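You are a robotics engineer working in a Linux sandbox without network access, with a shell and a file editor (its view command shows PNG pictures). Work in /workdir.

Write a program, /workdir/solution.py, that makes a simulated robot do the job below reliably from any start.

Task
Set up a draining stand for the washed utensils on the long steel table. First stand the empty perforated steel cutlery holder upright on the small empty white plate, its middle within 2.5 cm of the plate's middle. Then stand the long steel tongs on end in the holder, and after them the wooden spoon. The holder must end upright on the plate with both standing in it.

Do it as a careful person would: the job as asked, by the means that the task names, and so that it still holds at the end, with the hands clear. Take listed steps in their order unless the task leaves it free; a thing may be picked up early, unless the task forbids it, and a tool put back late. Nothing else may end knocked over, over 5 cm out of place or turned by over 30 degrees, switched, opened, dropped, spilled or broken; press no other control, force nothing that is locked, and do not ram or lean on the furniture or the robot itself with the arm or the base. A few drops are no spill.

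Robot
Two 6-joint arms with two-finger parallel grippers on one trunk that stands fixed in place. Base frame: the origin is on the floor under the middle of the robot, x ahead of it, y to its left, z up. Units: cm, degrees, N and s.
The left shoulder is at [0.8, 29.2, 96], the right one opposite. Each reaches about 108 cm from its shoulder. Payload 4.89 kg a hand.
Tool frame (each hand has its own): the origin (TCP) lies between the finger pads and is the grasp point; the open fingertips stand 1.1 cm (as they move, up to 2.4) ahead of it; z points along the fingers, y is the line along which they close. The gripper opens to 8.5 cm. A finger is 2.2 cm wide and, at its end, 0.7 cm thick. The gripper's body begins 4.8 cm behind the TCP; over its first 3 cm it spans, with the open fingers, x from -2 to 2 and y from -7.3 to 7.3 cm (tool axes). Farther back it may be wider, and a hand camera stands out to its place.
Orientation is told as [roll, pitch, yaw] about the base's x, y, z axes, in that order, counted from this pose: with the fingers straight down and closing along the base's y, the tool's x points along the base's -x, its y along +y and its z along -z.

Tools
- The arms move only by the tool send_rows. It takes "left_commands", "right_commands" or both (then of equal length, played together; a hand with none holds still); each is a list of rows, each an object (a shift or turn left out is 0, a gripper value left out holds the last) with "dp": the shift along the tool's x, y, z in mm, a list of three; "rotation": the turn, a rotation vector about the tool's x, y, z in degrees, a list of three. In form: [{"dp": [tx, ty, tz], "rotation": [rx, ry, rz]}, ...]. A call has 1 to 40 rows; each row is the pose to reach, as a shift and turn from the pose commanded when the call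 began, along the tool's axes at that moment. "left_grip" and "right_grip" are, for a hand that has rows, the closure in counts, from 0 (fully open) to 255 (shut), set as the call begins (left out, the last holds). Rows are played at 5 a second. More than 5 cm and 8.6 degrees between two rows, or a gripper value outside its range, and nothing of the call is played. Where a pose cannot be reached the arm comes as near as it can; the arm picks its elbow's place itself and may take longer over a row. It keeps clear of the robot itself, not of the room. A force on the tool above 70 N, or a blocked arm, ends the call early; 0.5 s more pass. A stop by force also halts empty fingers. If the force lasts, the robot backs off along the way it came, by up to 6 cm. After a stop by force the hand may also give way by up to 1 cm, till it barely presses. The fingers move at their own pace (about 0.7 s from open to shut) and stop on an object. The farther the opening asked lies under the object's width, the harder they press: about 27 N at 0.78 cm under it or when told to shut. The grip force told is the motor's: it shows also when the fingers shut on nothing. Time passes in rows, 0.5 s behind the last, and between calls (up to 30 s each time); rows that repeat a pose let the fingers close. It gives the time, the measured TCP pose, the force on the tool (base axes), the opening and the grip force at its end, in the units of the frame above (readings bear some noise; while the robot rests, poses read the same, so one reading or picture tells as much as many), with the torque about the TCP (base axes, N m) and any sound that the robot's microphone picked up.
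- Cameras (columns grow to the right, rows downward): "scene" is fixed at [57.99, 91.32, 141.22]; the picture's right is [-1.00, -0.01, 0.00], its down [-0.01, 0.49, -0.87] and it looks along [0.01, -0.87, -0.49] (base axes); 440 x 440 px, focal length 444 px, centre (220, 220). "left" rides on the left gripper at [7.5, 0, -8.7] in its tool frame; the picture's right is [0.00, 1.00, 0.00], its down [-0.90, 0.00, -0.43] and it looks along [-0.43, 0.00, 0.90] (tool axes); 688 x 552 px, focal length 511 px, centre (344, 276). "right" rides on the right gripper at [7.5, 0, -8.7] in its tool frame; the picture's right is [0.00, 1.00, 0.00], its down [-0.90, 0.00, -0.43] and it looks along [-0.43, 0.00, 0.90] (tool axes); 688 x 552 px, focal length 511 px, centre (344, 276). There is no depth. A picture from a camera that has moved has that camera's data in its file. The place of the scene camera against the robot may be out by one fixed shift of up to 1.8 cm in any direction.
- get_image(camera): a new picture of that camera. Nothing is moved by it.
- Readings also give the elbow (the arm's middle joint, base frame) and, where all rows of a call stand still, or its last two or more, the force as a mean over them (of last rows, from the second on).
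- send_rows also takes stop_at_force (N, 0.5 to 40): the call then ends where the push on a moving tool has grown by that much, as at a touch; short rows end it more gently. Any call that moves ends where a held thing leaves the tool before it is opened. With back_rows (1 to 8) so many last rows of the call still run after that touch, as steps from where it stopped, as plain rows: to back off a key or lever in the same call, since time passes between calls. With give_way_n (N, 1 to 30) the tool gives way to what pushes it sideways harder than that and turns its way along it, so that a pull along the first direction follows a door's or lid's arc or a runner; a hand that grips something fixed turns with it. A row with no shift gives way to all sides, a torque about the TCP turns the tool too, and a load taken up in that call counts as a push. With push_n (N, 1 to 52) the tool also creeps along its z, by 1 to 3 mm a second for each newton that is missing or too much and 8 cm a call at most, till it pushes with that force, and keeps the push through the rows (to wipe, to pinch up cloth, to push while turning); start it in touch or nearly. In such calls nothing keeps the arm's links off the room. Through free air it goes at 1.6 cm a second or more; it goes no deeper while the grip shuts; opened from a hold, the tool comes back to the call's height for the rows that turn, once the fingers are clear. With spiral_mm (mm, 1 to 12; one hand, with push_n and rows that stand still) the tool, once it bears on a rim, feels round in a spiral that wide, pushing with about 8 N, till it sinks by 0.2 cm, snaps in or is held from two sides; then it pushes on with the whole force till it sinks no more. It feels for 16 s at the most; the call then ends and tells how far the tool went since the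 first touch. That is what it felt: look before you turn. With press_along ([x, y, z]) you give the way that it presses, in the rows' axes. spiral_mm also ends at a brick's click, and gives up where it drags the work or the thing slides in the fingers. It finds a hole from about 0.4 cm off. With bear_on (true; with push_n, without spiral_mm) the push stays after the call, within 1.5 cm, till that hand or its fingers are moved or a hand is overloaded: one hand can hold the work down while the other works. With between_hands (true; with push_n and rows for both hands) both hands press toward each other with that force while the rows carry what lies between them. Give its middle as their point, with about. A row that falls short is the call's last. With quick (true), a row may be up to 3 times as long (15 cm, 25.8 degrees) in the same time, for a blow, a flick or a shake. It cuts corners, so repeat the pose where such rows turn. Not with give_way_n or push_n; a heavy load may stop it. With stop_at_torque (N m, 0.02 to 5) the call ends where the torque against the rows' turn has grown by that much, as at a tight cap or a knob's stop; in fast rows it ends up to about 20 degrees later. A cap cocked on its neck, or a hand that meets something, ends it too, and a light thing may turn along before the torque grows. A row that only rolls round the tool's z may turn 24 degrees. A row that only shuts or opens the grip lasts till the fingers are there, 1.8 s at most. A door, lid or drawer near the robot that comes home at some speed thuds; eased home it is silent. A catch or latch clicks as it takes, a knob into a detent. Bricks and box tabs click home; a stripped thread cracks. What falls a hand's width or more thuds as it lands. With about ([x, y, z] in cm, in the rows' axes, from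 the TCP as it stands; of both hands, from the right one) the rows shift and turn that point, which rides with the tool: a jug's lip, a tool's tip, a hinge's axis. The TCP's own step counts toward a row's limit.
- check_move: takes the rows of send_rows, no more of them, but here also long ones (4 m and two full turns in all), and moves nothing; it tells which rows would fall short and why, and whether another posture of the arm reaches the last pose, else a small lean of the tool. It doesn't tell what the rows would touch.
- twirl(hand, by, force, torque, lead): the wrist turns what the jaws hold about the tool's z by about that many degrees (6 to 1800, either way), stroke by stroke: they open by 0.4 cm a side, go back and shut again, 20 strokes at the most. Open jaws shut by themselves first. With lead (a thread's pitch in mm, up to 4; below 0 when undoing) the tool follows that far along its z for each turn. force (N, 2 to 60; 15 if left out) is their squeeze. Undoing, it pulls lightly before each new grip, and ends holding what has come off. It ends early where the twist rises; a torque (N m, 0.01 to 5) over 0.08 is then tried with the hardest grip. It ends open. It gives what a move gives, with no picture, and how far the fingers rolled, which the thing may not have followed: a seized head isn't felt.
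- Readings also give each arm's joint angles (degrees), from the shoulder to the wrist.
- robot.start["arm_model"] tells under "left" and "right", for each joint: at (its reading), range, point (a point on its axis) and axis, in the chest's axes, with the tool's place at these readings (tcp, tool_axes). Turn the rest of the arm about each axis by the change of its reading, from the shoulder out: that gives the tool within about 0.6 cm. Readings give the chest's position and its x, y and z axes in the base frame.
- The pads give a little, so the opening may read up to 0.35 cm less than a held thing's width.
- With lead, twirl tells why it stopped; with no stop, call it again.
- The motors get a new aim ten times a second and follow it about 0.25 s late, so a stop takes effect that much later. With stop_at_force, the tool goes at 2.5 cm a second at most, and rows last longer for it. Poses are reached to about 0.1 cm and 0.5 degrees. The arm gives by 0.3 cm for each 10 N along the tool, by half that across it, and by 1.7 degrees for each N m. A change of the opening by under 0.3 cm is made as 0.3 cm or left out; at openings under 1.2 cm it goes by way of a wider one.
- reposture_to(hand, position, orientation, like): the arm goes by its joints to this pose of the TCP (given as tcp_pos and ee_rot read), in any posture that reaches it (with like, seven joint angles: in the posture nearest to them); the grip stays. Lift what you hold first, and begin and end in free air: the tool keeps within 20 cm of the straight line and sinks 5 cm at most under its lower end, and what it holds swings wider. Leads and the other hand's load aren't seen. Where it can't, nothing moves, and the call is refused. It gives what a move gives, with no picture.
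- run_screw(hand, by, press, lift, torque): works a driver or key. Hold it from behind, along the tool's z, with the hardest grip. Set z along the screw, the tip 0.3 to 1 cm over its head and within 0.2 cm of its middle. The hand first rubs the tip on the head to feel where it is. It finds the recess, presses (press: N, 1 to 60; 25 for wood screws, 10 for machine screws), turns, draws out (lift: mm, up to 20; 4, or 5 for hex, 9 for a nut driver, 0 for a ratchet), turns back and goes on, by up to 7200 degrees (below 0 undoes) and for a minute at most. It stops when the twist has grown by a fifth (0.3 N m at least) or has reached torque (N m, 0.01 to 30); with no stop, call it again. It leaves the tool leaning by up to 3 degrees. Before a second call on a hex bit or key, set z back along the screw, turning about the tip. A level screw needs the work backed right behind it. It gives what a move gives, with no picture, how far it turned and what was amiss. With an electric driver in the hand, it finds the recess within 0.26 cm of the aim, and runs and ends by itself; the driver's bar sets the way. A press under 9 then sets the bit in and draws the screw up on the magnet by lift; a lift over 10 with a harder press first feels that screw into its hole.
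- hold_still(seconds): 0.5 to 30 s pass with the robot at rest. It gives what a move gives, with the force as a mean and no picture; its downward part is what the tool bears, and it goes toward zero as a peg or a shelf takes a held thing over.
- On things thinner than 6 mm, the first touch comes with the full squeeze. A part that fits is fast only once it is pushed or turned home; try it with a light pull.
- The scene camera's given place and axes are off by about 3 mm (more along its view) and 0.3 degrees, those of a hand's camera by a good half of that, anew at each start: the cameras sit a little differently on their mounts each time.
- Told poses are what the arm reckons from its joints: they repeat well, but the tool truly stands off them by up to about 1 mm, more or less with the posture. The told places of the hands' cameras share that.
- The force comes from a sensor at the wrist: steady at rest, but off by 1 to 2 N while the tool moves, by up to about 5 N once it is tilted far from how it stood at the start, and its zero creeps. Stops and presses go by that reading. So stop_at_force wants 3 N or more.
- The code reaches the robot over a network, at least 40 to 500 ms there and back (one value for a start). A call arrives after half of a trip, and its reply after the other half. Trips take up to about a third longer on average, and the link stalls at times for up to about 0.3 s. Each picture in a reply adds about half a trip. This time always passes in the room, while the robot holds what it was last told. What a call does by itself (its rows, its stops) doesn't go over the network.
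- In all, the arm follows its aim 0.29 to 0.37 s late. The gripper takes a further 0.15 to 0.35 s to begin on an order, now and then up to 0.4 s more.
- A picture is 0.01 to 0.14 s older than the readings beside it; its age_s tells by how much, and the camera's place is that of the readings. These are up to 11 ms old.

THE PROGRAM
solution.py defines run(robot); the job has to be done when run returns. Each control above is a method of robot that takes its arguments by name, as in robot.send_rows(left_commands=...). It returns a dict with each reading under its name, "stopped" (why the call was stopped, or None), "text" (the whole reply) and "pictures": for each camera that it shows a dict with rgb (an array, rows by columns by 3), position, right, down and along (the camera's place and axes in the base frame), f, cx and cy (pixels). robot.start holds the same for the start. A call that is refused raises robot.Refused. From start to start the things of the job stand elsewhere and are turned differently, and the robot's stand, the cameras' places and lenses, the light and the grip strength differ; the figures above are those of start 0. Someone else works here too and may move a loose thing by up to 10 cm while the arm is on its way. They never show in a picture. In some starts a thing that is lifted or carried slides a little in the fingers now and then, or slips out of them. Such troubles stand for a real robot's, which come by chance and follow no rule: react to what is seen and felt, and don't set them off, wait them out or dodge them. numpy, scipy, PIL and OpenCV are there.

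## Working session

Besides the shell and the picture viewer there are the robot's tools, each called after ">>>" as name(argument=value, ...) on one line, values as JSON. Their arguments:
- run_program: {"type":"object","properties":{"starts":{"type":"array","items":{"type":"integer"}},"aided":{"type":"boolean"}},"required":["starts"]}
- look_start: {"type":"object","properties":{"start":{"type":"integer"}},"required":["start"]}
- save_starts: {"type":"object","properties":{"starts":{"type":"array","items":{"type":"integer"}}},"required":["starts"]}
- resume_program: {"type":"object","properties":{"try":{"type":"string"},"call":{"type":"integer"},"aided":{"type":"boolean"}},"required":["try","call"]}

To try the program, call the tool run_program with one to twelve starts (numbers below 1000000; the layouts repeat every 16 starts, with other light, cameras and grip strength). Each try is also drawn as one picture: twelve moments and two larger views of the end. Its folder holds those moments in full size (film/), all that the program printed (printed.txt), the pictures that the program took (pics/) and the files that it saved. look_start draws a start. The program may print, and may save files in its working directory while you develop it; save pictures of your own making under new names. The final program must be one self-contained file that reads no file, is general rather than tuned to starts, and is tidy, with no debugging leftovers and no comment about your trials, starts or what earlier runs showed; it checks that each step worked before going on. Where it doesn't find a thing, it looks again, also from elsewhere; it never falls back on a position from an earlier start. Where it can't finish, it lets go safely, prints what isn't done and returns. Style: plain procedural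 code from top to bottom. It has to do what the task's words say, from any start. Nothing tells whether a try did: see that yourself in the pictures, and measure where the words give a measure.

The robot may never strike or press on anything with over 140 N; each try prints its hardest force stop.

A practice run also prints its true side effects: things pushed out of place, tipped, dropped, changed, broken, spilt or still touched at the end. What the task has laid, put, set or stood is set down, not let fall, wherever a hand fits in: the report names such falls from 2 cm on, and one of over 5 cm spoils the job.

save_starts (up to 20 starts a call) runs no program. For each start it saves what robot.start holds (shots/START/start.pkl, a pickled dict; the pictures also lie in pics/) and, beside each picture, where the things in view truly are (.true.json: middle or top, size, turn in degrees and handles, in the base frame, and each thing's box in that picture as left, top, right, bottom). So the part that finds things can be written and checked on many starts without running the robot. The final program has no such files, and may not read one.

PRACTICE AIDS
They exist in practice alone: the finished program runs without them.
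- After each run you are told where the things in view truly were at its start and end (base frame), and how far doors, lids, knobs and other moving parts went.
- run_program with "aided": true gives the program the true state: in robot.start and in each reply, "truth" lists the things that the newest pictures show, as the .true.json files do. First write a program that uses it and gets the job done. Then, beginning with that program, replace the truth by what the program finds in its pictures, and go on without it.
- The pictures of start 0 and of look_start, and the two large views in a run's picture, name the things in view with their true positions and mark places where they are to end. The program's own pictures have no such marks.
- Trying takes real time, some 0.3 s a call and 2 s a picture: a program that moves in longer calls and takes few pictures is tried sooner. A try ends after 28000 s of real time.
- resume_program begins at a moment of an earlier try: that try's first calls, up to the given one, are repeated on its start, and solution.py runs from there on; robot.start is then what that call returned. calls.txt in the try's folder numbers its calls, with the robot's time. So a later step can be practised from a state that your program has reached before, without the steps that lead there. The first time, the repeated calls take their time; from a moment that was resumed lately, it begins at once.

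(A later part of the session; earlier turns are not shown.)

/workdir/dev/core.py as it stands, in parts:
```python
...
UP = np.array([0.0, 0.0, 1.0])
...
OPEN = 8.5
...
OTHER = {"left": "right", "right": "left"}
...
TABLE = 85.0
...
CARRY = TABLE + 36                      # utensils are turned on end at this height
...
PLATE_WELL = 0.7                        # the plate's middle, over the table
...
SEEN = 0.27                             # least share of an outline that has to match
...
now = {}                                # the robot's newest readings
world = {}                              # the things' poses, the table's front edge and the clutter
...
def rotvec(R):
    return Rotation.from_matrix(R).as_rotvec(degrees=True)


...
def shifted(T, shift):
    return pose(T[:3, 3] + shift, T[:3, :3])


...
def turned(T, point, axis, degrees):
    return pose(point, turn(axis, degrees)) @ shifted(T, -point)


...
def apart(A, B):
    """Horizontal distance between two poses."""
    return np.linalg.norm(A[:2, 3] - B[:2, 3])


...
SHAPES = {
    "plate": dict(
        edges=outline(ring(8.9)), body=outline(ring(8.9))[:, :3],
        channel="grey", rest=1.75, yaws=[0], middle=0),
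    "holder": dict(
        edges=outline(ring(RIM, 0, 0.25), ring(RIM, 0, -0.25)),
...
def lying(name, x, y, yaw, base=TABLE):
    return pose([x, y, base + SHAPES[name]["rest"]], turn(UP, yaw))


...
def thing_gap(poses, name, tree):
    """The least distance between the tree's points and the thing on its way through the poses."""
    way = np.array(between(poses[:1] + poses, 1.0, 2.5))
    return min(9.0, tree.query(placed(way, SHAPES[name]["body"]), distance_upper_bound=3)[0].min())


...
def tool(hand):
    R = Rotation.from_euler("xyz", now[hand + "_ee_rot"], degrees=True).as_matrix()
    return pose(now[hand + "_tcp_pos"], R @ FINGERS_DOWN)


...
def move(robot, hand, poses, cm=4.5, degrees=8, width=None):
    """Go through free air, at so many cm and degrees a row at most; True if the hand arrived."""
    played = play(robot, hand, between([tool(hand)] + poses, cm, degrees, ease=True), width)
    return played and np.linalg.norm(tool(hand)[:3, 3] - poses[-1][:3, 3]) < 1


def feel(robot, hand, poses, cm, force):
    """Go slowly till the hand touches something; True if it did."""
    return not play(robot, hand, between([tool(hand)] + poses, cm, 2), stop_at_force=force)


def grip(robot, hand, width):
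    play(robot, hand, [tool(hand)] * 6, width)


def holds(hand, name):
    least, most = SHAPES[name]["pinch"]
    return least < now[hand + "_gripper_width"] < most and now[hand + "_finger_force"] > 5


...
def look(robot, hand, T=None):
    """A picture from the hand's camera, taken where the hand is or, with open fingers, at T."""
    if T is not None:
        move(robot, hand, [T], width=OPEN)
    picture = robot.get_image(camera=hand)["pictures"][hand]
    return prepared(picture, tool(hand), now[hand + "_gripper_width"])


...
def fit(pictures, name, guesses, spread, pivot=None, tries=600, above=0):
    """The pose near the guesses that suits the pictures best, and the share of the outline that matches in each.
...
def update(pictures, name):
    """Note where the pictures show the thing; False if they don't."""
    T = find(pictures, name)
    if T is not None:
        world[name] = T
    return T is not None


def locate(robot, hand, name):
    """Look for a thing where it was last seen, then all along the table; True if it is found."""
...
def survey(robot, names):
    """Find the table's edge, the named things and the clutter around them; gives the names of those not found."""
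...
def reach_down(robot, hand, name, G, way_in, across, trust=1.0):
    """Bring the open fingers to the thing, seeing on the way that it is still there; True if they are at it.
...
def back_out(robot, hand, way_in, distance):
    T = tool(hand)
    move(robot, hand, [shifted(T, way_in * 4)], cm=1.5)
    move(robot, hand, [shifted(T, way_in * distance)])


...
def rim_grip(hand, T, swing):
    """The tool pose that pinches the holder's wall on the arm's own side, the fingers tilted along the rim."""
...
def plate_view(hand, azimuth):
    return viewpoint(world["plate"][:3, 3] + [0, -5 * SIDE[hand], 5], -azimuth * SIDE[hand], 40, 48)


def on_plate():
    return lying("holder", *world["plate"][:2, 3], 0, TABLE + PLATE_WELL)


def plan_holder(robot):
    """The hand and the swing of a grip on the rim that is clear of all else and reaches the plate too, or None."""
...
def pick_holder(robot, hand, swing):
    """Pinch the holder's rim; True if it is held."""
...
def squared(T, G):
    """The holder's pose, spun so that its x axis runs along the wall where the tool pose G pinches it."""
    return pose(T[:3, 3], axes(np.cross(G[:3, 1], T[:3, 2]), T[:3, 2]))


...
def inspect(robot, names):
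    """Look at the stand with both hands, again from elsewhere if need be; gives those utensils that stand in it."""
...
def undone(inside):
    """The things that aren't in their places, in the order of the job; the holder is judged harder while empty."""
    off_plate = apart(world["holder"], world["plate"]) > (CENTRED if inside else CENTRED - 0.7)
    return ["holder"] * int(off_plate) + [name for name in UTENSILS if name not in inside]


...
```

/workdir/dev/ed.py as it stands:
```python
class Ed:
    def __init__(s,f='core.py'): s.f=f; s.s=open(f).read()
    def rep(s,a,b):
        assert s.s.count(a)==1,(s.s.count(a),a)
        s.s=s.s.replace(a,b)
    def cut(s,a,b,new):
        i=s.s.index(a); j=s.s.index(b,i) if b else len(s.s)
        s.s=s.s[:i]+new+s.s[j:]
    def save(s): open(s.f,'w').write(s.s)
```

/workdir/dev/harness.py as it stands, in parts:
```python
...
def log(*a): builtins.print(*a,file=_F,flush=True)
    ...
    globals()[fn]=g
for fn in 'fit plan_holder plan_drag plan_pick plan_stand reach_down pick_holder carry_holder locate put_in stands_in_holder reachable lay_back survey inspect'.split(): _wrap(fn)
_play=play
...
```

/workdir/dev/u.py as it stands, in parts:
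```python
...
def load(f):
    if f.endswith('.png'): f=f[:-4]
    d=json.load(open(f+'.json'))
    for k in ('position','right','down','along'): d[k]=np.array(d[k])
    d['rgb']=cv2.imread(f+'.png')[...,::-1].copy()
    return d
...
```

```bash
cd /workdir && grep -v "^  pic" runs/039_start60/out.txt | cut -c1-170 | sed -n 18,150p
```

```text
  fit['holder'] -> [<[82.66 30.63 98.3 ] x[1. 0. 0.]>,[0.44 0.47 0.48]] cpu 0.7 ([82.7, 30.7, 91.8], -87.0, 0, [85.0, 98.5])
  fit['tongs'] -> [<[ 67.92 -26.89  85.8 ] x[ 0.22 -0.98  0.  ]>,[0.49 0.46 0.48 0.47 0.48 0.46]] cpu 1.0 ([69.4, -42.7, 86.3], -77.0, 0, [85.0, 87.6])
  fit['spoon'] -> [<[70.92 48.11 85.8 ] x[ 0. -1.  0.]>,[0.62 0.48 0.68 0.55 0.66]] cpu 0.8 ([71.0, 30.8, 85.8], -90.0, 0, [85.0, 86.6])
  survey[] -> [] cpu 16.2
  reachable['left'] -> True cpu 0.0
  plan_holder[] -> [left,0] cpu 0.0
t=42.7 r [66.39, -15.37, 121.97] [-0.4, -14.4, 65.2] w 8.52 F [-0.2, -0.1, 0.0]    
t=45.5 l [83.36, 35.94, 119.18] [-4.9, -25.1, -6.2] w 4.52 F [0.7, -0.4, 1.1]    
t=47.0 l [83.32, 35.96, 112.04] [-4.3, -25.2, -6.9] w 4.52 F [0.8, -0.1, 1.4]    
  fit['holder'] -> [<[82.98 30.55 98.3 ] x[1. 0. 0.]>,[0.54]] cpu 0.0 ([82.7, 30.7, 91.8], -87.0, 0, [85.0, 98.5])
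t=48.9 l [83.31, 35.9, 102.13] [-4.7, -24.6, -6.3] w 4.52 F [0.6, 0.1, 1.6]    
  fit['holder'] -> [<[82.64 30.68 98.3 ] x[1. 0. 0.]>,[0.44]] cpu 0.0 ([82.7, 30.7, 91.8], -87.0, 0, [85.0, 98.5])
t=52.4 l [83.3, 35.95, 97.01] [-4.8, -25.1, -6.2] w 4.52 F [0.9, 0.2, 1.5] {'stop_at_force': 4}   
  fit['holder'] -> [<[83.38 30.06 98.3 ] x[1. 0. 0.]>,[0.35]] cpu 0.0 ([82.7, 30.7, 91.8], -87.0, 0, [85.0, 98.5])
  reach_down['left', 'holder'] -> True cpu 0.2 ([82.7, 30.7, 91.8], -87.0, 0, [85.0, 98.5])
t=55.1 l [83.3, 35.96, 97.0] [-4.6, -25.1, -6.3] w 0.8 F [0.9, 0.9, 1.4]    
t=58.0 l [83.36, 35.96, 102.65] [-4.7, -25.1, -6.3] w 0.8 F [0.8, 0.1, -1.0]    
  reachable['left'] -> True cpu 0.0
t=59.9 l [76.41, 35.99, 102.63] [-4.8, -25.3, -6.2] w 0.0 F [1.3, 0.2, 0.8]   STOP stopped in row 7 (left hand): the held thing left the tool; the comman 
t=61.8 r [57.9, -8.26, 122.01] [-0.2, -14.8, 35.1] w 8.52 F [0.2, -0.2, -0.1]    
t=63.9 r [66.39, -15.49, 121.95] [0.1, -14.5, 65.0] w 8.52 F [0.1, 0.2, -0.1]    
  carry_holder['left'] -> None cpu 0.1
t=66.5 l [76.4, 36.01, 102.63] [-4.8, -25.1, -6.2] w 3.48 F [1.3, 0.2, 1.0]    
t=68.3 l [76.39, 36.01, 106.61] [-4.8, -25.1, -6.2] w 3.48 F [1.0, 0.1, 0.5]    
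t=70.0 l [76.34, 36.0, 121.0] [-4.8, -25.1, -6.2] w 3.48 F [0.8, 0.2, 0.7]    
t=72.5 l [58.13, 23.65, 128.54] [0.3, -29.7, -55.2] w 8.52 F [-0.1, 0.1, 1.3]    
t=74.4 r [58.15, -25.71, 128.6] [0.3, -29.8, 54.9] w 8.52 F [0.3, 0.5, -0.3]    
  fit['plate'] -> [<[75.42 -1.   86.75] x[1. 0. 0.]>,[0.61 0.39]] cpu 0.2 ([75.6, -1.2, 85.9], -165.0, 0, [85.0, 86.8])
  fit['holder'] -> [<[77.63 27.9  98.96] x[ 1.    0.   -0.03]>,[0.58 0.48]] cpu 0.2 ([77.9, 27.9, 91.8], -51.0, 0, [85.0, 98.5])
  fit['holder'] -> [<[78.53 29.07 98.3 ] x[1. 0. 0.]>,[0.16 0.48]] cpu 0.2 ([77.9, 27.9, 91.8], -51.0, 0, [85.0, 98.5])
  inspect[] -> [] cpu 0.8
  reachable['left'] -> True cpu 0.0
  plan_holder[] -> [left,0] cpu 0.0
t=77.0 r [66.38, -15.39, 121.93] [0.1, -14.1, 64.9] w 8.52 F [-0.3, 0.2, 0.0]    
t=79.6 l [79.29, 34.34, 119.07] [-4.8, -24.9, -8.0] w 4.52 F [0.1, 0.2, 1.1]    
t=81.1 l [79.35, 34.31, 112.05] [-4.8, -25.0, -8.0] w 4.52 F [0.7, 0.0, 1.3]    
  fit['holder'] -> [<[78.16 27.81 98.3 ] x[1. 0. 0.]>,[0.52]] cpu 0.0 ([77.9, 27.9, 91.8], -51.0, 0, [85.0, 98.5])
  reach_down['left', 'holder'] -> False cpu 0.1 ([77.9, 27.9, 91.8], -51.0, 0, [85.0, 98.5])
t=83.0 l [79.33, 34.3, 116.08] [-4.8, -25.0, -8.0] w 4.52 F [0.6, 0.3, 0.6]    
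t=84.2 l [79.39, 34.31, 120.93] [-4.7, -24.9, -8.0] w 4.52 F [0.6, 0.0, 0.6]    
t=86.3 l [60.29, 34.14, 124.03] [-0.1, -5.9, -0.3] w 8.52 F [0.6, 0.1, 0.2]    
t=88.2 l [66.68, 23.98, 126.26] [0.4, 4.6, 0.1] w 8.52 F [-0.4, 0.2, 0.3]    
  fit['holder'] -> [<[77.68 27.9  98.69] x[ 1.   -0.    0.04]>,[0.59 0.6 ]] cpu 0.2 ([77.9, 27.9, 91.8], -51.0, 0, [85.0, 98.5])
  fit['holder'] -> [<[78.14 27.91 98.3 ] x[1. 0. 0.]>,[0.51 0.51]] cpu 0.2 ([77.9, 27.9, 91.8], -51.0, 0, [85.0, 98.5])
  locate['left', 'holder'] -> True cpu 0.6
  reachable['left'] -> True cpu 0.0
  plan_holder[] -> [left,0] cpu 0.0
t=89.8 r [66.38, -15.42, 122.02] [-0.3, -14.8, 65.4] w 8.52 F [0.4, 0.3, -0.1]    
t=91.7 l [79.1, 33.22, 119.12] [-4.8, -24.8, -8.8] w 4.52 F [0.3, -0.3, 1.5]    
t=93.2 l [79.03, 33.16, 112.06] [-4.8, -24.9, -9.3] w 4.52 F [0.7, 0.2, 1.8]    
  fit['holder'] -> [<[78.18 27.8  98.3 ] x[1. 0. 0.]>,[0.52]] cpu 0.0 ([77.9, 27.9, 91.8], -51.0, 0, [85.0, 98.5])
t=95.1 l [79.06, 33.07, 102.04] [-4.8, -24.8, -9.3] w 4.52 F [0.5, 0.1, 1.8]    
  fit['holder'] -> [<[78.32 27.76 98.3 ] x[1. 0. 0.]>,[0.43]] cpu 0.0 ([77.9, 27.9, 91.8], -51.0, 0, [85.0, 98.5])
t=98.6 l [79.03, 33.02, 97.11] [-4.3, -25.4, -9.0] w 4.52 F [1.0, 0.3, 1.7] {'stop_at_force': 4}   
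  fit['holder'] -> [<[78.92 27.66 98.3 ] x[1. 0. 0.]>,[0.34]] cpu 0.0 ([77.9, 27.9, 91.8], -51.0, 0, [85.0, 98.5])
  reach_down['left', 'holder'] -> True cpu 0.2 ([77.9, 27.9, 91.8], -51.0, 0, [85.0, 98.5])
t=101.3 l [79.02, 33.02, 97.1] [-4.2, -25.3, -9.0] w 0.84 F [0.5, -0.2, 1.7]    
t=104.2 l [79.06, 33.03, 102.71] [-4.5, -25.2, -8.9] w 0.84 F [1.0, -0.2, -0.9]    
  reachable['left'] -> True cpu 0.0
t=110.2 l [78.19, 3.61, 100.75] [-4.0, -25.2, -30.0] w 0.84 F [-0.1, -0.5, 0.1]    
t=112.2 r [57.91, -8.25, 122.01] [-0.1, -14.7, 34.9] w 8.52 F [0.1, 0.0, 0.2]    
t=114.2 r [66.33, -15.36, 121.95] [0.3, -14.4, 64.9] w 8.52 F [-0.1, 0.7, 0.3]    
  fit['plate'] -> [<[75.8  -1.4  86.75] x[1. 0. 0.]>,[0.34 0.41]] cpu 0.2 ([75.6, -1.2, 85.9], -165.0, 0, [85.0, 86.8])
  fit['holder'] -> [<[ 76.02  -0.9  102.3 ] x[ 0.89 -0.46  0.07]>,[0.46 0.42]] cpu 0.2 ([75.8, -0.9, 95.4], -67.0, 1, [88.6, 102.3])
  reachable['left'] -> True cpu 0.0
t=116.1 l [77.89, 3.1, 100.51] [-3.8, -21.3, -30.6] w 0.84 F [0.1, 0.0, -0.4]    
t=118.0 r [58.26, -8.72, 121.97] [0.0, -14.7, 35.0] w 8.52 F [0.4, -0.1, -0.1]    
t=120.1 r [66.81, -15.83, 121.98] [0.1, -14.7, 65.2] w 8.52 F [0.3, 0.5, -0.2]    
  fit['plate'] -> [<[75.72 -1.4  86.75] x[1. 0. 0.]>,[0.36 0.4 ]] cpu 0.2 ([75.6, -1.2, 85.9], -165.0, 0, [85.0, 86.8])
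  fit['holder'] -> [<[ 75.76  -1.28 102.1 ] x[ 0.91 -0.42 -0.02]>,[0.41 0.46]] cpu 0.2 ([75.2, -1.1, 95.2], -68.0, 4, [87.9, 102.5])
t=126.1 l [77.91, 3.16, 98.06] [-3.7, -21.4, -30.6] w 0.84 F [-0.1, 0.1, 1.9] {'stop_at_force': 4}  STOP stopped in row 24 (left hand): the force on the tool changed by a
  carry_holder['left'] -> None cpu 1.0
t=128.4 l [77.91, 3.16, 98.07] [-3.7, -21.4, -30.6] w 3.48 F [0.3, 0.0, 2.0]    
t=130.2 l [77.87, 3.14, 102.05] [-3.7, -21.4, -30.6] w 3.48 F [0.1, -0.3, 0.9]    
t=132.3 l [77.91, 3.14, 120.96] [-3.7, -21.4, -30.6] w 3.48 F [-0.3, -0.1, 0.6]    
t=135.0 l [58.39, 23.22, 128.67] [0.3, -29.6, -54.9] w 8.52 F [0.1, -0.8, 1.4]    
t=136.9 r [58.38, -26.07, 128.53] [0.2, -29.7, 54.9] w 8.52 F [0.1, 0.0, 0.2]    
  fit['plate'] -> [<[75.4  -0.94 86.75] x[1. 0. 0.]>,[0.43 0.31]] cpu 0.2 ([75.6, -1.2, 85.9], -165.0, 0, [85.0, 86.8])
  fit['holder'] -> [<[74.95 -0.78 99.46] x[ 1.   -0.    0.01]>,[0.41 0.54]] cpu 0.2 ([75.0, -0.8, 92.5], -70.0, 0, [85.7, 99.2])
  fit['holder'] -> [<[75.14 -0.67 99.  ] x[1. 0. 0.]>,[0.44 0.42]] cpu 0.1 ([75.0, -0.8, 92.5], -70.0, 0, [85.7, 99.2])
  inspect[] -> [] cpu 0.7
t=139.4 l [53.58, 35.52, 134.58] [-0.1, -44.4, -59.2] w 8.52 F [-0.7, -1.3, 1.7]    
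t=142.5 r [60.31, -38.04, 124.0] [-0.1, -5.7, -0.2] w 8.52 F [-0.2, 0.1, -0.3]    
t=144.4 r [66.66, -48.05, 126.4] [0.0, 4.2, -0.1] w 8.52 F [0.1, -0.4, -0.1]    
  fit['tongs'] -> [<[ 68.08 -26.79  85.8 ] x[ 0.21 -0.98  0.  ]>,[0.45 0.5 ]] cpu 0.2 ([69.4, -42.7, 86.3], -77.0, 0, [85.0, 87.6])
  locate['right', 'tongs'] -> True cpu 1.3
  reachable['right'] -> True cpu 0.0
  plan_pick['right', 'tongs'] -> [<[ 68.95 -46.18  88.03] x[-0.18  0.93  0.33]>,2.40,<[17.37  0.31  8.94] x[-0.93  0.12 -0.34]>,[<[ 68.95 -46.18  89.23] x[-0.18  0.93  0.
t=151.4 r [62.65, -57.09, 115.26] [15.9, 19.3, -79.2] w 2.44 F [0.1, 0.4, 0.6]    
t=153.8 r [65.77, -51.57, 101.7] [15.9, 19.3, -79.2] w 2.44 F [-0.1, -0.3, 0.2]    
  fit['tongs'] -> [<[ 67.92 -26.99  85.8 ] x[ 0.22 -0.98  0.  ]>,[0.55]] cpu 0.1 ([69.4, -42.7, 86.3], -77.0, 0, [85.0, 87.6])
t=155.9 r [67.75, -48.08, 92.54] [15.9, 19.3, -79.2] w 2.44 F [-0.1, 0.0, 0.1]    
  fit['tongs'] -> [<[ 67.19 -26.11  85.8 ] x[ 0.24 -0.97  0.  ]>,[0.56]] cpu 0.1 ([69.4, -42.7, 86.3], -77.0, 0, [85.0, 87.6])
t=158.8 r [68.43, -46.55, 88.91] [15.9, 19.3, -79.2] w 2.44 F [-0.1, 0.1, 0.5] {'stop_at_force': 5}   
t=162.9 r [68.54, -46.18, 88.05] [15.9, 19.3, -79.2] w 2.44 F [-0.2, 0.2, 1.2] {'stop_at_force': 4}  STOP stopped in row 18 (right hand): the force on the tool changed by
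t=163.8 r [68.55, -46.17, 88.24] [15.9, 19.3, -79.2] w 2.44 F [0.3, 0.1, 0.1]    
  fit['tongs'] -> [<[ 67.71 -26.58  85.8 ] x[ 0.22 -0.98  0.  ]>,[0.54]] cpu 0.1 ([69.4, -42.7, 86.3], -77.0, 0, [85.0, 87.6])
  reach_down['right', 'tongs'] -> True cpu 0.3 ([69.4, -42.7, 86.3], -77.0, 0, [85.0, 87.6])
t=166.5 r [68.55, -46.18, 88.28] [15.9, 19.2, -79.2] w 0.24 F [0.1, 0.0, 0.4]    
t=168.1 r [66.95, -42.23, 90.47] [15.8, 19.2, -79.2] w 0.24 F [0.2, -0.2, -0.9]    
t=173.4 r [66.92, -42.27, 121.01] [16.1, 19.6, -79.2] w 0.24 F [0.1, 0.1, -1.6]    
  reachable['right'] -> True cpu 0.0
  plan_stand['right', 'tongs'] -> [0.00,[76.94 -0.06 86.  ],[76.09 -0.35 99.  ],[78.55  0.49 99.  ],18.87] cpu 0.0
t=181.2 r [73.33, -4.2, 123.83] [23.8, -72.4, -3.6] w 0.24 F [-1.7, -0.2, -1.4]    
  fit['holder'] -> [<[74.9  -0.85 99.  ] x[1. 0. 0.]>,[0.51]] cpu 0.1 ([75.0, -0.8, 92.5], -70.0, 0, [85.7, 99.2])
  fit['tongs'] -> [<[ 76.53  -0.8  103.75] x[-0.07 -0.01  1.  ]>,[0.33]] cpu 0.2 ([75.4, -2.6, 119.6], -164.0, 94, [103.8, 135.5])
t=182.8 r [72.76, -4.19, 122.96] [25.6, -71.9, -5.3] w 0.24 F [-1.8, -0.5, -0.9]    
t=191.5 r [77.75, -2.42, 107.93] [16.9, -61.5, 2.6] w 0.24 F [-1.5, -0.5, -1.0] {'stop_at_force': 4}   
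t=196.7 r [77.68, -2.46, 106.45] [16.9, -61.6, 2.6] w 0.24 F [-1.5, -0.7, 0.7] {'stop_at_force': 3}  STOP stopped in row 23 (right hand): the force on the tool changed by
t=199.0 r [77.72, -2.38, 106.44] [17.3, -61.1, 2.3] w 1.4 F [-1.5, -0.6, 0.4]    
t=202.7 r [73.62, -4.07, 108.72] [17.3, -61.1, 2.3] w 1.4 F [-1.2, 0.1, -0.3]    
t=205.3 r [62.86, -8.26, 126.75] [16.5, -61.1, 3.0] w 1.4 F [-1.9, -0.3, -0.6]    
  put_in['right', 'tongs'] -> True cpu 0.4 ([79.0, -1.0, 101.9], 10.0, 82, [86.0, 117.7])
t=207.0 l [58.16, 23.73, 128.54] [0.1, -29.6, -54.9] w 8.52 F [-0.3, -0.2, 1.7]    
t=209.9 r [58.07, -25.63, 128.55] [0.3, -29.8, 54.9] w 8.52 F [0.0, 0.3, 0.0]    
  fit['plate'] -> [<[75.38 -1.04 86.75] x[1. 0. 0.]>,[0.43 0.35]] cpu 0.2 ([75.6, -1.2, 85.9], -165.0, 0, [85.0, 86.8])
  fit['holder'] -> [<[74.96 -0.6  99.45] x[1.   0.   0.02]>,[0.36 0.55]] cpu 0.2 ([75.0, -0.7, 92.5], -72.0, 0, [85.7, 99.2])
  fit['holder'] -> [<[75.04 -0.53 99.  ] x[1. 0. 0.]>,[0.38 0.41]] cpu 0.2 ([75.0, -0.7, 92.5], -72.0, 0, [85.7, 99.2])
  fit['tongs'] -> [<[76.94  0.48 86.5 ] x[0.13 0.02 0.99]>,[0.39 0.59]] cpu 0.4 ([79.0, -1.0, 101.9], 10.0, 82, [86.0, 117.7])
  fit['tongs'] -> [<[76.83  0.51 86.51] x[0.13 0.02 0.99]>,[0.39 0.59]] cpu 0.4 ([79.0, -1.0, 101.9], 10.0, 82, [86.0, 117.7])
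  fit['tongs'] -> [<[77.28  0.44 86.02] x[ 0.08 -0.01  1.  ]>,[0.3  0.53]] cpu 1.1 ([79.0, -1.0, 101.9], 10.0, 82, [86.0, 117.7])
  fit['tongs'] -> [<[77.04  0.18 86.  ] x[ 0.08 -0.    1.  ]>,[0.34 0.53]] cpu 0.4 ([79.0, -1.0, 101.9], 10.0, 82, [86.0, 117.7])
  fit['tongs'] -> [<[77.26  0.01 85.71] x[0.07 0.   1.  ]>,[0.34 0.51]] cpu 0.9 ([79.0, -1.0, 101.9], 10.0, 82, [86.0, 117.7])
  fit['tongs'] -> [<[76.95  0.15 85.95] x[ 0.09 -0.    1.  ]>,[0.34 0.53]] cpu 0.4 ([79.0, -1.0, 101.9], 10.0, 82, [86.0, 117.7])
  fit['tongs'] -> [<[76.87  0.56 86.48] x[0.13 0.02 0.99]>,[0.39 0.58]] cpu 0.9 ([79.0, -1.0, 101.9], 10.0, 82, [86.0, 117.7])
  fit['tongs'] -> [<[76.91  0.49 86.49] x[0.13 0.02 0.99]>,[0.39 0.59]] cpu 0.4 ([79.0, -1.0, 101.9], 10.0, 82, [86.0, 117.7])
  stands_in_holder['tongs'] -> True cpu 4.6 ([79.0, -1.0, 101.9], 10.0, 82, [86.0, 117.7])
  inspect[] -> [tongs] cpu 5.3
t=216.9 r [52.89, -36.29, 134.62] [-0.3, -44.3, 58.5] w 8.52 F [-0.1, 0.4, 0.1]    
t=220.0 l [60.3, 35.34, 123.88] [0.1, -5.5, 0.0] w 8.52 F [0.4, 0.0, 0.6]    
t=221.8 l [66.65, 25.33, 126.45] [0.1, 4.5, 0.0] w 8.52 F [-0.5, 0.6, -0.1]    
  fit['spoon'] -> [<[70.97 48.1  85.8 ] x[-0. -1.  0.]>,[0.69 0.67]] cpu 0.2 ([71.0, 30.8, 85.8], -90.0, 0, [85.0, 86.6])
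  locate['left', 'spoon'] -> True cpu 0.9
```

```bash
cd /workdir && grep -v "^  pic" runs/039_start61/out.txt | cut -c1-170 | sed -n 22,62p
```

```text
  reachable['left'] -> True cpu 0.0
  plan_holder[] -> [left,0] cpu 0.0
t=44.1 r [73.46, -17.98, 122.06] [0.3, -14.8, 65.0] w 8.51 F [-0.2, -0.1, -0.6]    
t=46.8 l [88.66, 31.24, 119.13] [-4.6, -25.0, -9.3] w 4.52 F [1.0, -0.6, -1.1]    
t=48.4 l [88.65, 31.32, 112.14] [-4.6, -25.0, -9.3] w 4.52 F [0.1, -0.3, 0.4]    
  fit['holder'] -> [<[88.02 25.96 98.3 ] x[1. 0. 0.]>,[0.54]] cpu 0.0 ([87.6, 26.3, 91.8], 108.0, 0, [85.0, 98.5])
t=50.5 l [88.58, 31.28, 102.04] [-4.6, -25.0, -8.8] w 4.52 F [0.3, -0.6, -0.1]    
  fit['holder'] -> [<[88.09 26.1  98.3 ] x[1. 0. 0.]>,[0.38]] cpu 0.0 ([87.6, 26.3, 91.8], 108.0, 0, [85.0, 98.5])
t=53.9 l [88.65, 31.43, 97.09] [-4.6, -25.0, -9.3] w 4.52 F [-0.4, 0.4, -0.9] {'stop_at_force': 4}   
  fit['holder'] -> [<[88.62 25.82 98.3 ] x[1. 0. 0.]>,[0.29]] cpu 0.0 ([87.6, 26.3, 91.8], 108.0, 0, [85.0, 98.5])
  reach_down['left', 'holder'] -> True cpu 0.2 ([87.6, 26.3, 91.8], 108.0, 0, [85.0, 98.5])
t=56.8 l [88.65, 31.44, 97.1] [-4.4, -25.0, -9.4] w 0.76 F [-0.1, 0.9, -0.8]    
t=59.7 l [88.71, 31.44, 102.65] [-4.5, -25.0, -9.4] w 0.76 F [0.2, -0.3, -2.2]    
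  reachable['left'] -> True cpu 0.0
t=65.7 l [85.16, 0.96, 100.93] [-4.9, -24.8, -28.4] w 0.76 F [0.5, -0.8, -1.8]    
t=67.7 r [64.87, -10.96, 121.96] [-0.3, -14.5, 35.0] w 8.51 F [-0.1, 0.3, -0.3]    
t=69.7 r [73.37, -18.09, 121.92] [0.1, -14.6, 64.9] w 8.51 F [-1.1, 0.8, -0.7]    
  fit['plate'] -> [<[82.43 -3.9  86.75] x[1. 0. 0.]>,[0.37 0.42]] cpu 0.2 ([82.6, -3.5, 85.9], -71.0, 0, [85.0, 86.8])
  fit['holder'] -> [<[ 83.1   -3.62 102.26] x[ 0.9  -0.44  0.03]>,[0.45 0.46]] cpu 0.2 ([82.8, -3.6, 95.7], 92.0, 1, [88.7, 102.7])
  reachable['left'] -> True cpu 0.0
t=71.3 l [84.5, 0.68, 100.71] [-5.1, -23.4, -28.9] w 0.76 F [-0.1, -0.1, -2.8]    
t=73.2 r [64.88, -11.16, 122.03] [0.1, -14.6, 35.1] w 8.51 F [-0.2, 0.4, -0.1]    
t=75.3 r [73.45, -18.33, 121.99] [0.0, -14.5, 65.2] w 8.51 F [-1.0, 1.4, -0.8]    
  fit['plate'] -> [<[82.44 -3.94 86.75] x[1. 0. 0.]>,[0.39 0.38]] cpu 0.2 ([82.6, -3.5, 85.9], -71.0, 0, [85.0, 86.8])
  fit['holder'] -> [<[ 82.44  -3.91 102.15] x[ 0.83 -0.55 -0.02]>,[0.41 0.47]] cpu 0.2 ([82.0, -3.7, 95.5], 91.0, 2, [88.5, 102.5])
t=82.0 l [84.49, 0.7, 97.89] [-5.1, -23.4, -28.9] w 0.69 F [0.5, 0.0, -0.6] {'stop_at_force': 4}  STOP stopped in row 28 (left hand): the force on the tool changed by as 
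  carry_holder['left'] -> None cpu 1.1
t=84.5 l [84.49, 0.7, 97.89] [-5.1, -23.4, -28.9] w 3.46 F [-0.4, -0.5, -0.5]    
t=86.2 l [84.51, 0.7, 101.9] [-5.1, -23.4, -28.9] w 3.46 F [-0.4, -0.5, -0.9]    
t=88.4 l [84.49, 0.62, 120.96] [-5.0, -23.4, -28.9] w 3.46 F [0.0, -1.1, -1.6]    
t=91.1 l [65.23, 20.82, 128.7] [0.0, -29.3, -55.2] w 8.51 F [-0.4, -0.8, -1.3]    
t=92.9 r [65.15, -28.6, 128.57] [0.0, -29.4, 55.0] w 8.51 F [-0.8, 1.5, -0.2]    
  fit['plate'] -> [<[82.29 -3.73 86.75] x[1. 0. 0.]>,[0.46 0.32]] cpu 0.2 ([82.6, -3.5, 85.9], -71.0, 0, [85.0, 86.8])
  fit['holder'] -> [<[82.22 -4.18 99.31] x[ 1.   -0.    0.04]>,[0.46 0.48]] cpu 0.2 ([82.5, -4.1, 92.5], 93.0, 0, [85.7, 99.2])
  fit['holder'] -> [<[82.33 -4.24 99.  ] x[1. 0. 0.]>,[0.43 0.42]] cpu 0.2 ([82.5, -4.1, 92.5], 93.0, 0, [85.7, 99.2])
  inspect[] -> [] cpu 0.7
t=95.4 l [63.67, 33.56, 134.57] [0.2, -44.6, -63.8] w 8.51 F [-0.4, -0.5, -1.5]    
t=98.7 r [65.27, -38.15, 123.9] [0.0, -5.8, -0.2] w 8.51 F [0.4, 0.8, -0.1]    
t=100.5 r [71.62, -48.08, 126.39] [0.3, 4.6, 0.4] w 8.51 F [-0.2, 0.8, -0.1]    
  fit['tongs'] -> [<[ 72.53 -27.04  85.8 ] x[ 0.22 -0.98  0.  ]>,[0.47 0.48]] cpu 0.2 ([74.4, -42.7, 86.3], -77.0, 0, [85.0, 87.6])
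  locate['right', 'tongs'] -> True cpu 1.3
```

```bash
cd /workdir && cat > dev/diag.py <<'EOF'

def _run(robot):
    now.update(robot.start)
    hand='left'
    log(now['left_tcp_pos'],now['left_ee_rot'],now['left_contact_force'])
    T0=tool(hand)
    end=turned(shifted(T0,[-3.5,-30.4,0]),shifted(T0,[-3.5,-30.4,0])[:3,3],UP,-19)
    def tr():
        q=robot.get_image(camera='left'); q2=robot.get_image(camera='right')
        log('    TRUTH',[(t["name"][:9],t["centre"],t["yaw"],t["tilt"],t['foot_top_z']) for t in q["truth"]+q2["truth"] if t["name"] in("cutlery holder","side plate")])
    for k in range(6):
        r=feel(robot,hand,[end],0.5,2)
        log(now['text'][:900])
        q=robot.hold_still(seconds=1); log('   still',q['left_contact_force'],q['left_torque'])
        tr()
        if not r: break
EOF
cat dev/core.py dev/harness.py dev/diag.py > solution.py
```

```text
(no output)
```

>>> resume_program(try="036_start61", call=41, aided=true)

```text
start 61: the program ran to its end; ended at 78 s after 24 calls; force stops 0; side effects: bench holder is still touched; picture: runs/040_start61/film.png
truly, at the start (base frame, cm): cutlery holder middle [87.6, 26.3, 91.8], turned 108.0 degrees; side plate middle [82.6, -3.5, 85.9], turned -71.0 degrees; long tongs middle [74.4, -42.7, 86.3], turned -77.0 degrees; wooden spoon middle [74.9, 37.0, 85.8], turned -93.0 degrees
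truly, at the end (base frame, cm): cutlery holder middle [86.5, 20.6, 91.8], turned 100.0 degrees; side plate middle [82.6, -3.5, 85.9], turned -71.0 degrees; long tongs middle [74.4, -42.7, 86.3], turned -77.0 degrees; wooden spoon middle [74.9, 37.0, 85.8], turned -93.0 degrees; shallow crate middle [111.0, 34.8, 97.7], turned 91.0 degrees; shallow crate middle [111.0, 35.1, 106.2], turned -90.0 degrees; brass stand middle [101.2, 0.5, 97.0], turned -82.0 degrees; shallow crate middle [111.0, 34.5, 89.2], turned -90.0 degrees; shallow crate middle [111.0, 35.4, 114.7], turned 90.0 degrees; serving spoon middle [93.7, -34.9, 100.4], turned 99.0 degrees; serving spoon middle [90.0, -37.3, 99.3], turned 136.0 degrees; serving spoon middle [88.3, -40.7, 100.0], turned 119.0 degrees; brown paper parcel middle [111.0, 30.5, 124.1], turned -88.0 degrees; griddle turner middle [82.2, -44.5, 99.4], turned -75.0 degrees; stemmed glass middle [96.5, -25.5, 91.8], turned -90.0 degrees; table fork middle [106.0, -15.3, 100.4], turned -68.0 degrees
truly, parts that move: tongs arm turns from 0 (shut) to 14 (open) degrees: -0 at the start, -0 to -0 on the way, -0 at the end
```

```bash
cd /workdir && cut -c1-260 runs/040_start61/out.txt | grep -vE "^(right_|left_joint|left_elbow|chest|left_ee|left_tcp|time)" | head -90
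```

```text
[88.69, 31.37, 100.61] [-4.6, -24.9, -8.9] [0.0, -0.5, -2.5]
t=61.9 l [88.18, 26.9, 100.66] [-4.7, -24.8, -11.8] w 0.82 F [0.0, -1.3, -0.4] {'stop_at_force': 2}  STOP stopped in row 11 (left hand): the force on the tool changed by as muc 
left_contact_force: [0.0, -1.3, -0.4]
left_torque: [0.06, 0.02, 0.04]
left_gripper_width: 0.82
left_finger_force: 0.1
left joints allow a turn about the tool's z of: [160.0, -180.0]
stopped in row 11 (left hand): the force on the tool changed by as much as was asked; the commanded pose now lies on the row's line, as
   still [0.4, -1.3, 1.8] [0.07, 0.04, 0.07]
    TRUTH [('cutlery h', [87.0, 21.7, 91.8], 105.0, 1, [85.0, 98.6]), ('side plat', [82.6, -3.5, 85.9], -71.0, 0, [85.0, 86.8]), ('cutlery h', [87.0, 21.7, 91.8], 105.0, 1, [85.0, 98.6]), ('side plat', [82.6, -3.5, 85.9], -71.0, 0, [85.0, 86.8])]
t=64.8 l [88.13, 26.65, 100.66] [-4.8, -24.8, -12.2] w 0.53 F [-0.1, -1.0, -0.2] {'stop_at_force': 2}  STOP stopped in row 3 (left hand): the force on the tool changed by as much 
left_contact_force: [-0.1, -1.0, -0.2]
left_torque: [0.06, 0.04, 0.03]
left_gripper_width: 0.53
left_finger_force: 39.3
left joints allow a turn about the tool's z of: [160.0, -180.0]
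stopped in row 3 (left hand): the force on the tool changed by as much as was asked; the commanded pose now lies on the row's line, 
   still [-0.1, -0.8, 1.8] [0.02, 0.02, 0.04]
    TRUTH [('cutlery h', [86.8, 21.5, 91.8], 103.0, 1, [85.0, 98.6]), ('side plat', [82.6, -3.5, 85.9], -71.0, 0, [85.0, 86.8]), ('cutlery h', [86.8, 21.5, 91.8], 103.0, 1, [85.0, 98.6]), ('side plat', [82.6, -3.5, 85.9], -71.0, 0, [85.0, 86.8])]
t=67.7 l [88.11, 26.4, 100.66] [-4.7, -24.9, -12.8] w 0.53 F [-0.2, -1.3, 0.2] {'stop_at_force': 2}  STOP stopped in row 3 (left hand): the force on the tool changed by as much 
left_contact_force: [-0.2, -1.3, 0.2]
left_torque: [0.12, 0.06, 0.02]
left_gripper_width: 0.53
left_finger_force: 39.5
left joints allow a turn about the tool's z of: [160.0, -180.0]
stopped in row 3 (left hand): the force on the tool changed by as much as was asked; the commanded pose now lies on the row's line, as 
   still [0.5, -0.4, 2.4] [-0.01, 0.04, 0.0]
    TRUTH [('cutlery h', [86.7, 21.3, 91.8], 102.0, 0, [85.0, 98.6]), ('side plat', [82.6, -3.5, 85.9], -71.0, 0, [85.0, 86.8]), ('cutlery h', [86.7, 21.3, 91.8], 102.0, 0, [85.0, 98.6]), ('side plat', [82.6, -3.5, 85.9], -71.0, 0, [85.0, 86.8])]
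t=70.9 l [88.1, 26.19, 100.66] [-4.7, -24.9, -13.5] w 0.53 F [-0.2, -2.2, 2.0] {'stop_at_force': 2}  STOP stopped in row 3 (left hand): the force on the tool changed by as much 
left_contact_force: [-0.2, -2.2, 2.0]
left_torque: [-0.02, -0.03, 0.08]
left_gripper_width: 0.53
left_finger_force: 39.6
left joints allow a turn about the tool's z of: [160.0, -190.0]
stopped in row 3 (left hand): the force on the tool changed by as much as was asked; the commanded pose now lies on the row's line, as far a
   still [-0.1, -2.2, 2.2] [0.01, -0.02, 0.08]
    TRUTH [('cutlery h', [86.6, 21.0, 91.9], 101.0, 1, [85.0, 98.7]), ('side plat', [82.6, -3.5, 85.9], -71.0, 0, [85.0, 86.8]), ('cutlery h', [86.6, 21.0, 91.9], 101.0, 1, [85.0, 98.7]), ('side plat', [82.6, -3.5, 85.9], -71.0, 0, [85.0, 86.8])]
t=73.7 l [88.06, 26.1, 100.66] [-4.6, -24.9, -13.8] w 0.53 F [0.0, -1.4, 2.1] {'stop_at_force': 2}  STOP stopped in row 2 (left hand): the force on the tool changed by as much 
left_contact_force: [0.0, -1.4, 2.1]
left_torque: [-0.11, -0.03, 0.02]
left_gripper_width: 0.53
left_finger_force: 39.4
left joints allow a turn about the tool's z of: [160.0, -190.0]
stopped in row 2 (left hand): the force on the tool changed by as much as was asked; the commanded pose now lies on the row's line,
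   still [0.9, -1.7, 2.4] [0.0, 0.05, 0.06]
    TRUTH [('cutlery h', [86.5, 20.9, 91.8], 101.0, 1, [85.0, 98.7]), ('side plat', [82.6, -3.5, 85.9], -71.0, 0, [85.0, 86.8]), ('cutlery h', [86.5, 20.9, 91.8], 101.0, 1, [85.0, 98.7]), ('side plat', [82.6, -3.5, 85.9], -71.0, 0, [85.0, 86.8])]
t=76.6 l [88.07, 25.7, 100.66] [-4.6, -24.9, -14.3] w 0.53 F [-0.9, -1.6, 0.1] {'stop_at_force': 2}  STOP stopped in row 3 (left hand): the force on the tool changed by as much 
left_contact_force: [-0.9, -1.6, 0.1]
left_torque: [0.04, -0.05, 0.05]
left_gripper_width: 0.53
left_finger_force: 39.1
left joints allow a turn about the tool's z of: [160.0, -190.0]
stopped in row 3 (left hand): the force on the tool changed by as much as was asked; the commanded pose now lies on the row
   still [-0.6, -1.4, 2.0] [0.08, -0.06, 0.06]
    TRUTH [('cutlery h', [86.5, 20.6, 91.8], 100.0, 0, [85.0, 98.6]), ('side plat', [82.6, -3.5, 85.9], -71.0, 0, [85.0, 86.8]), ('cutlery h', [86.5, 20.6, 91.8], 100.0, 0, [85.0, 98.6]), ('side plat', [82.6, -3.5, 85.9], -71.0, 0, [85.0, 86.8])]
END [('plate', ([82.6, -3.5, 85.9], -71.0, 0, [85.0, 86.8])), ('holder', ([86.5, 20.6, 91.8], 100.0, 0, [85.0, 98.6])), ('tongs', ([74.4, -42.7, 86.3], -77.0, 0, [85.0, 87.6])), ('spoon', ([74.9, 37.0, 85.8], -93.0, 0, [85.0, 86.6]))]
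```

```bash
cd /workdir/dev && python3 - <<'EOF'
from ed import Ed
e=Ed()
e.rep('''LIFT = 5.6                              # the holder travels so high that the fingers can't drag it if it slides down
''','')
e.rep('''def reachable(robot, hand, poses):''','''def load(robot, hand):
    """The downward force on the hand at rest."""
    now.update(robot.hold_still(seconds=1))
    return -now[hand + "_contact_force"][2]


def reachable(robot, hand, poses):''')
e.cut('def pick_holder(','def squared(','')
e.cut('def carry_to(','# ---------------------------------------------------------------- the utensils','''def hangs(robot, hand, tare):
    """Whether the hand bears the holder, so that it hasn't slid down onto the table or the plate."""
    return holds(hand, "holder") and load(robot, hand) > tare + 1.1


def carry_to(robot, hand, held, end):
    """Take the held holder toward a tool pose till it is there or touches something; False if that is out of reach.

    It goes along the table's front if clutter is in the way.
    """
    way = [shifted(tool(hand), UP * max(0, end[2, 3] - tool(hand)[2, 3])), end]
    if thing_gap([T @ held for T in way], "holder", cKDTree(world["clutter"])) < 1.5:
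        way[1:1] = [shifted(T, [world["edge"] + 10 - T[0, 3], 0, 0]) for T in way]
    if not reachable(robot, hand, way):
        return False
    feel(robot, hand, way, 1, 3)
    world["holder"] = tool(hand) @ held
    return True


def carry_holder(robot, hand, swing):
    """Pinch the holder's rim, carry it low over the plate, watched by the other hand, and set it down there.

    If the plate isn't seen there or is out of reach, the holder is set down where it stood.
    """
    tare = load(robot, hand)
    grip(robot, hand, 0)
    if not holds(hand, "holder"):
        return
    held = np.linalg.inv(tool(hand)) @ squared(world["holder"], tool(hand))
    lifted = shifted(tool(hand), UP * 3.5)
    move(robot, hand, [lifted], cm=0.8)
    for attempt in range(7):
        T, goal = tool(hand), on_plate()
        over = shifted(squared(goal, rim_grip(hand, goal, swing)), UP * 3) @ np.linalg.inv(held)
        there = apart(T @ held, goal) < 0.6 and np.linalg.norm(rotvec(T[:3, :3].T @ over[:3, :3])) < 3
        if (attempt and there) or not hangs(robot, hand, tare):
            break
        in_reach = carry_to(robot, hand, held, over)
        if not hangs(robot, hand, tare):
            break
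        pictures = [look(robot, OTHER[hand], plate_view(OTHER[hand], azimuth)) for azimuth in (35, 65)]
        if not update(pictures, "plate") or not in_reach:
            carry_to(robot, hand, held, lifted)
            break
        T, shares = fit(pictures + [look(robot, hand)], "holder", world["holder"], [0.8, 0.1, 0.5, 1, 4, 3],
                        np.linalg.inv(held)[:3, 3], 800)
        if len(shares) and shares.mean() > SEEN:
            held = np.linalg.inv(tool(hand)) @ squared(T, tool(hand))
    if holds(hand, "holder"):
        feel(robot, hand, [shifted(tool(hand), -UP * 6)], 0.12, 4)


def stand_holder(robot, inside):
    """One try at standing the holder on the plate; gives the utensils that stand in it afterwards."""
    plan = plan_holder(robot)
    if plan is None:
        survey(robot, ["plate", "holder"])
        return inside
    hand, swing = plan
    G, way_in = rim_grip(hand, world["holder"], swing), world["holder"][:3, 2]
    move(robot, OTHER[hand], [plate_view(OTHER[hand], 65)], width=OPEN)
    move(robot, hand, [shifted(G, way_in * 22)], width=4.5)
    if not reach_down(robot, hand, "holder", G, way_in, G[:3, 1]):
        back_out(robot, hand, way_in, CARRY - tool(hand)[2, 3])
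        locate(robot, hand, "holder")
        return inside
    carry_holder(robot, hand, swing)
    world["holder"] = lying("holder", *world["holder"][:2, 3], 0, TABLE + PLATE_WELL)
    grip(robot, hand, 3.5)
    back_out(robot, hand, UP, CARRY - tool(hand)[2, 3])
    return inspect(robot, inside)


''')
e.save()
EOF
sed -i 's/reach_down pick_holder carry_holder/reach_down load hangs carry_holder/' harness.py
cat > diag.py <<'EOF'

def _run(robot):
    now.update(robot.start)
    survey(robot,SHAPES)
    for k in range(4):
        if 'holder' in undone([]): stand_holder(robot,[])
EOF
cd ..; cat dev/core.py dev/harness.py dev/diag.py > solution.py; awk 'length>120' dev/core.py
```

```text
(no output)
```

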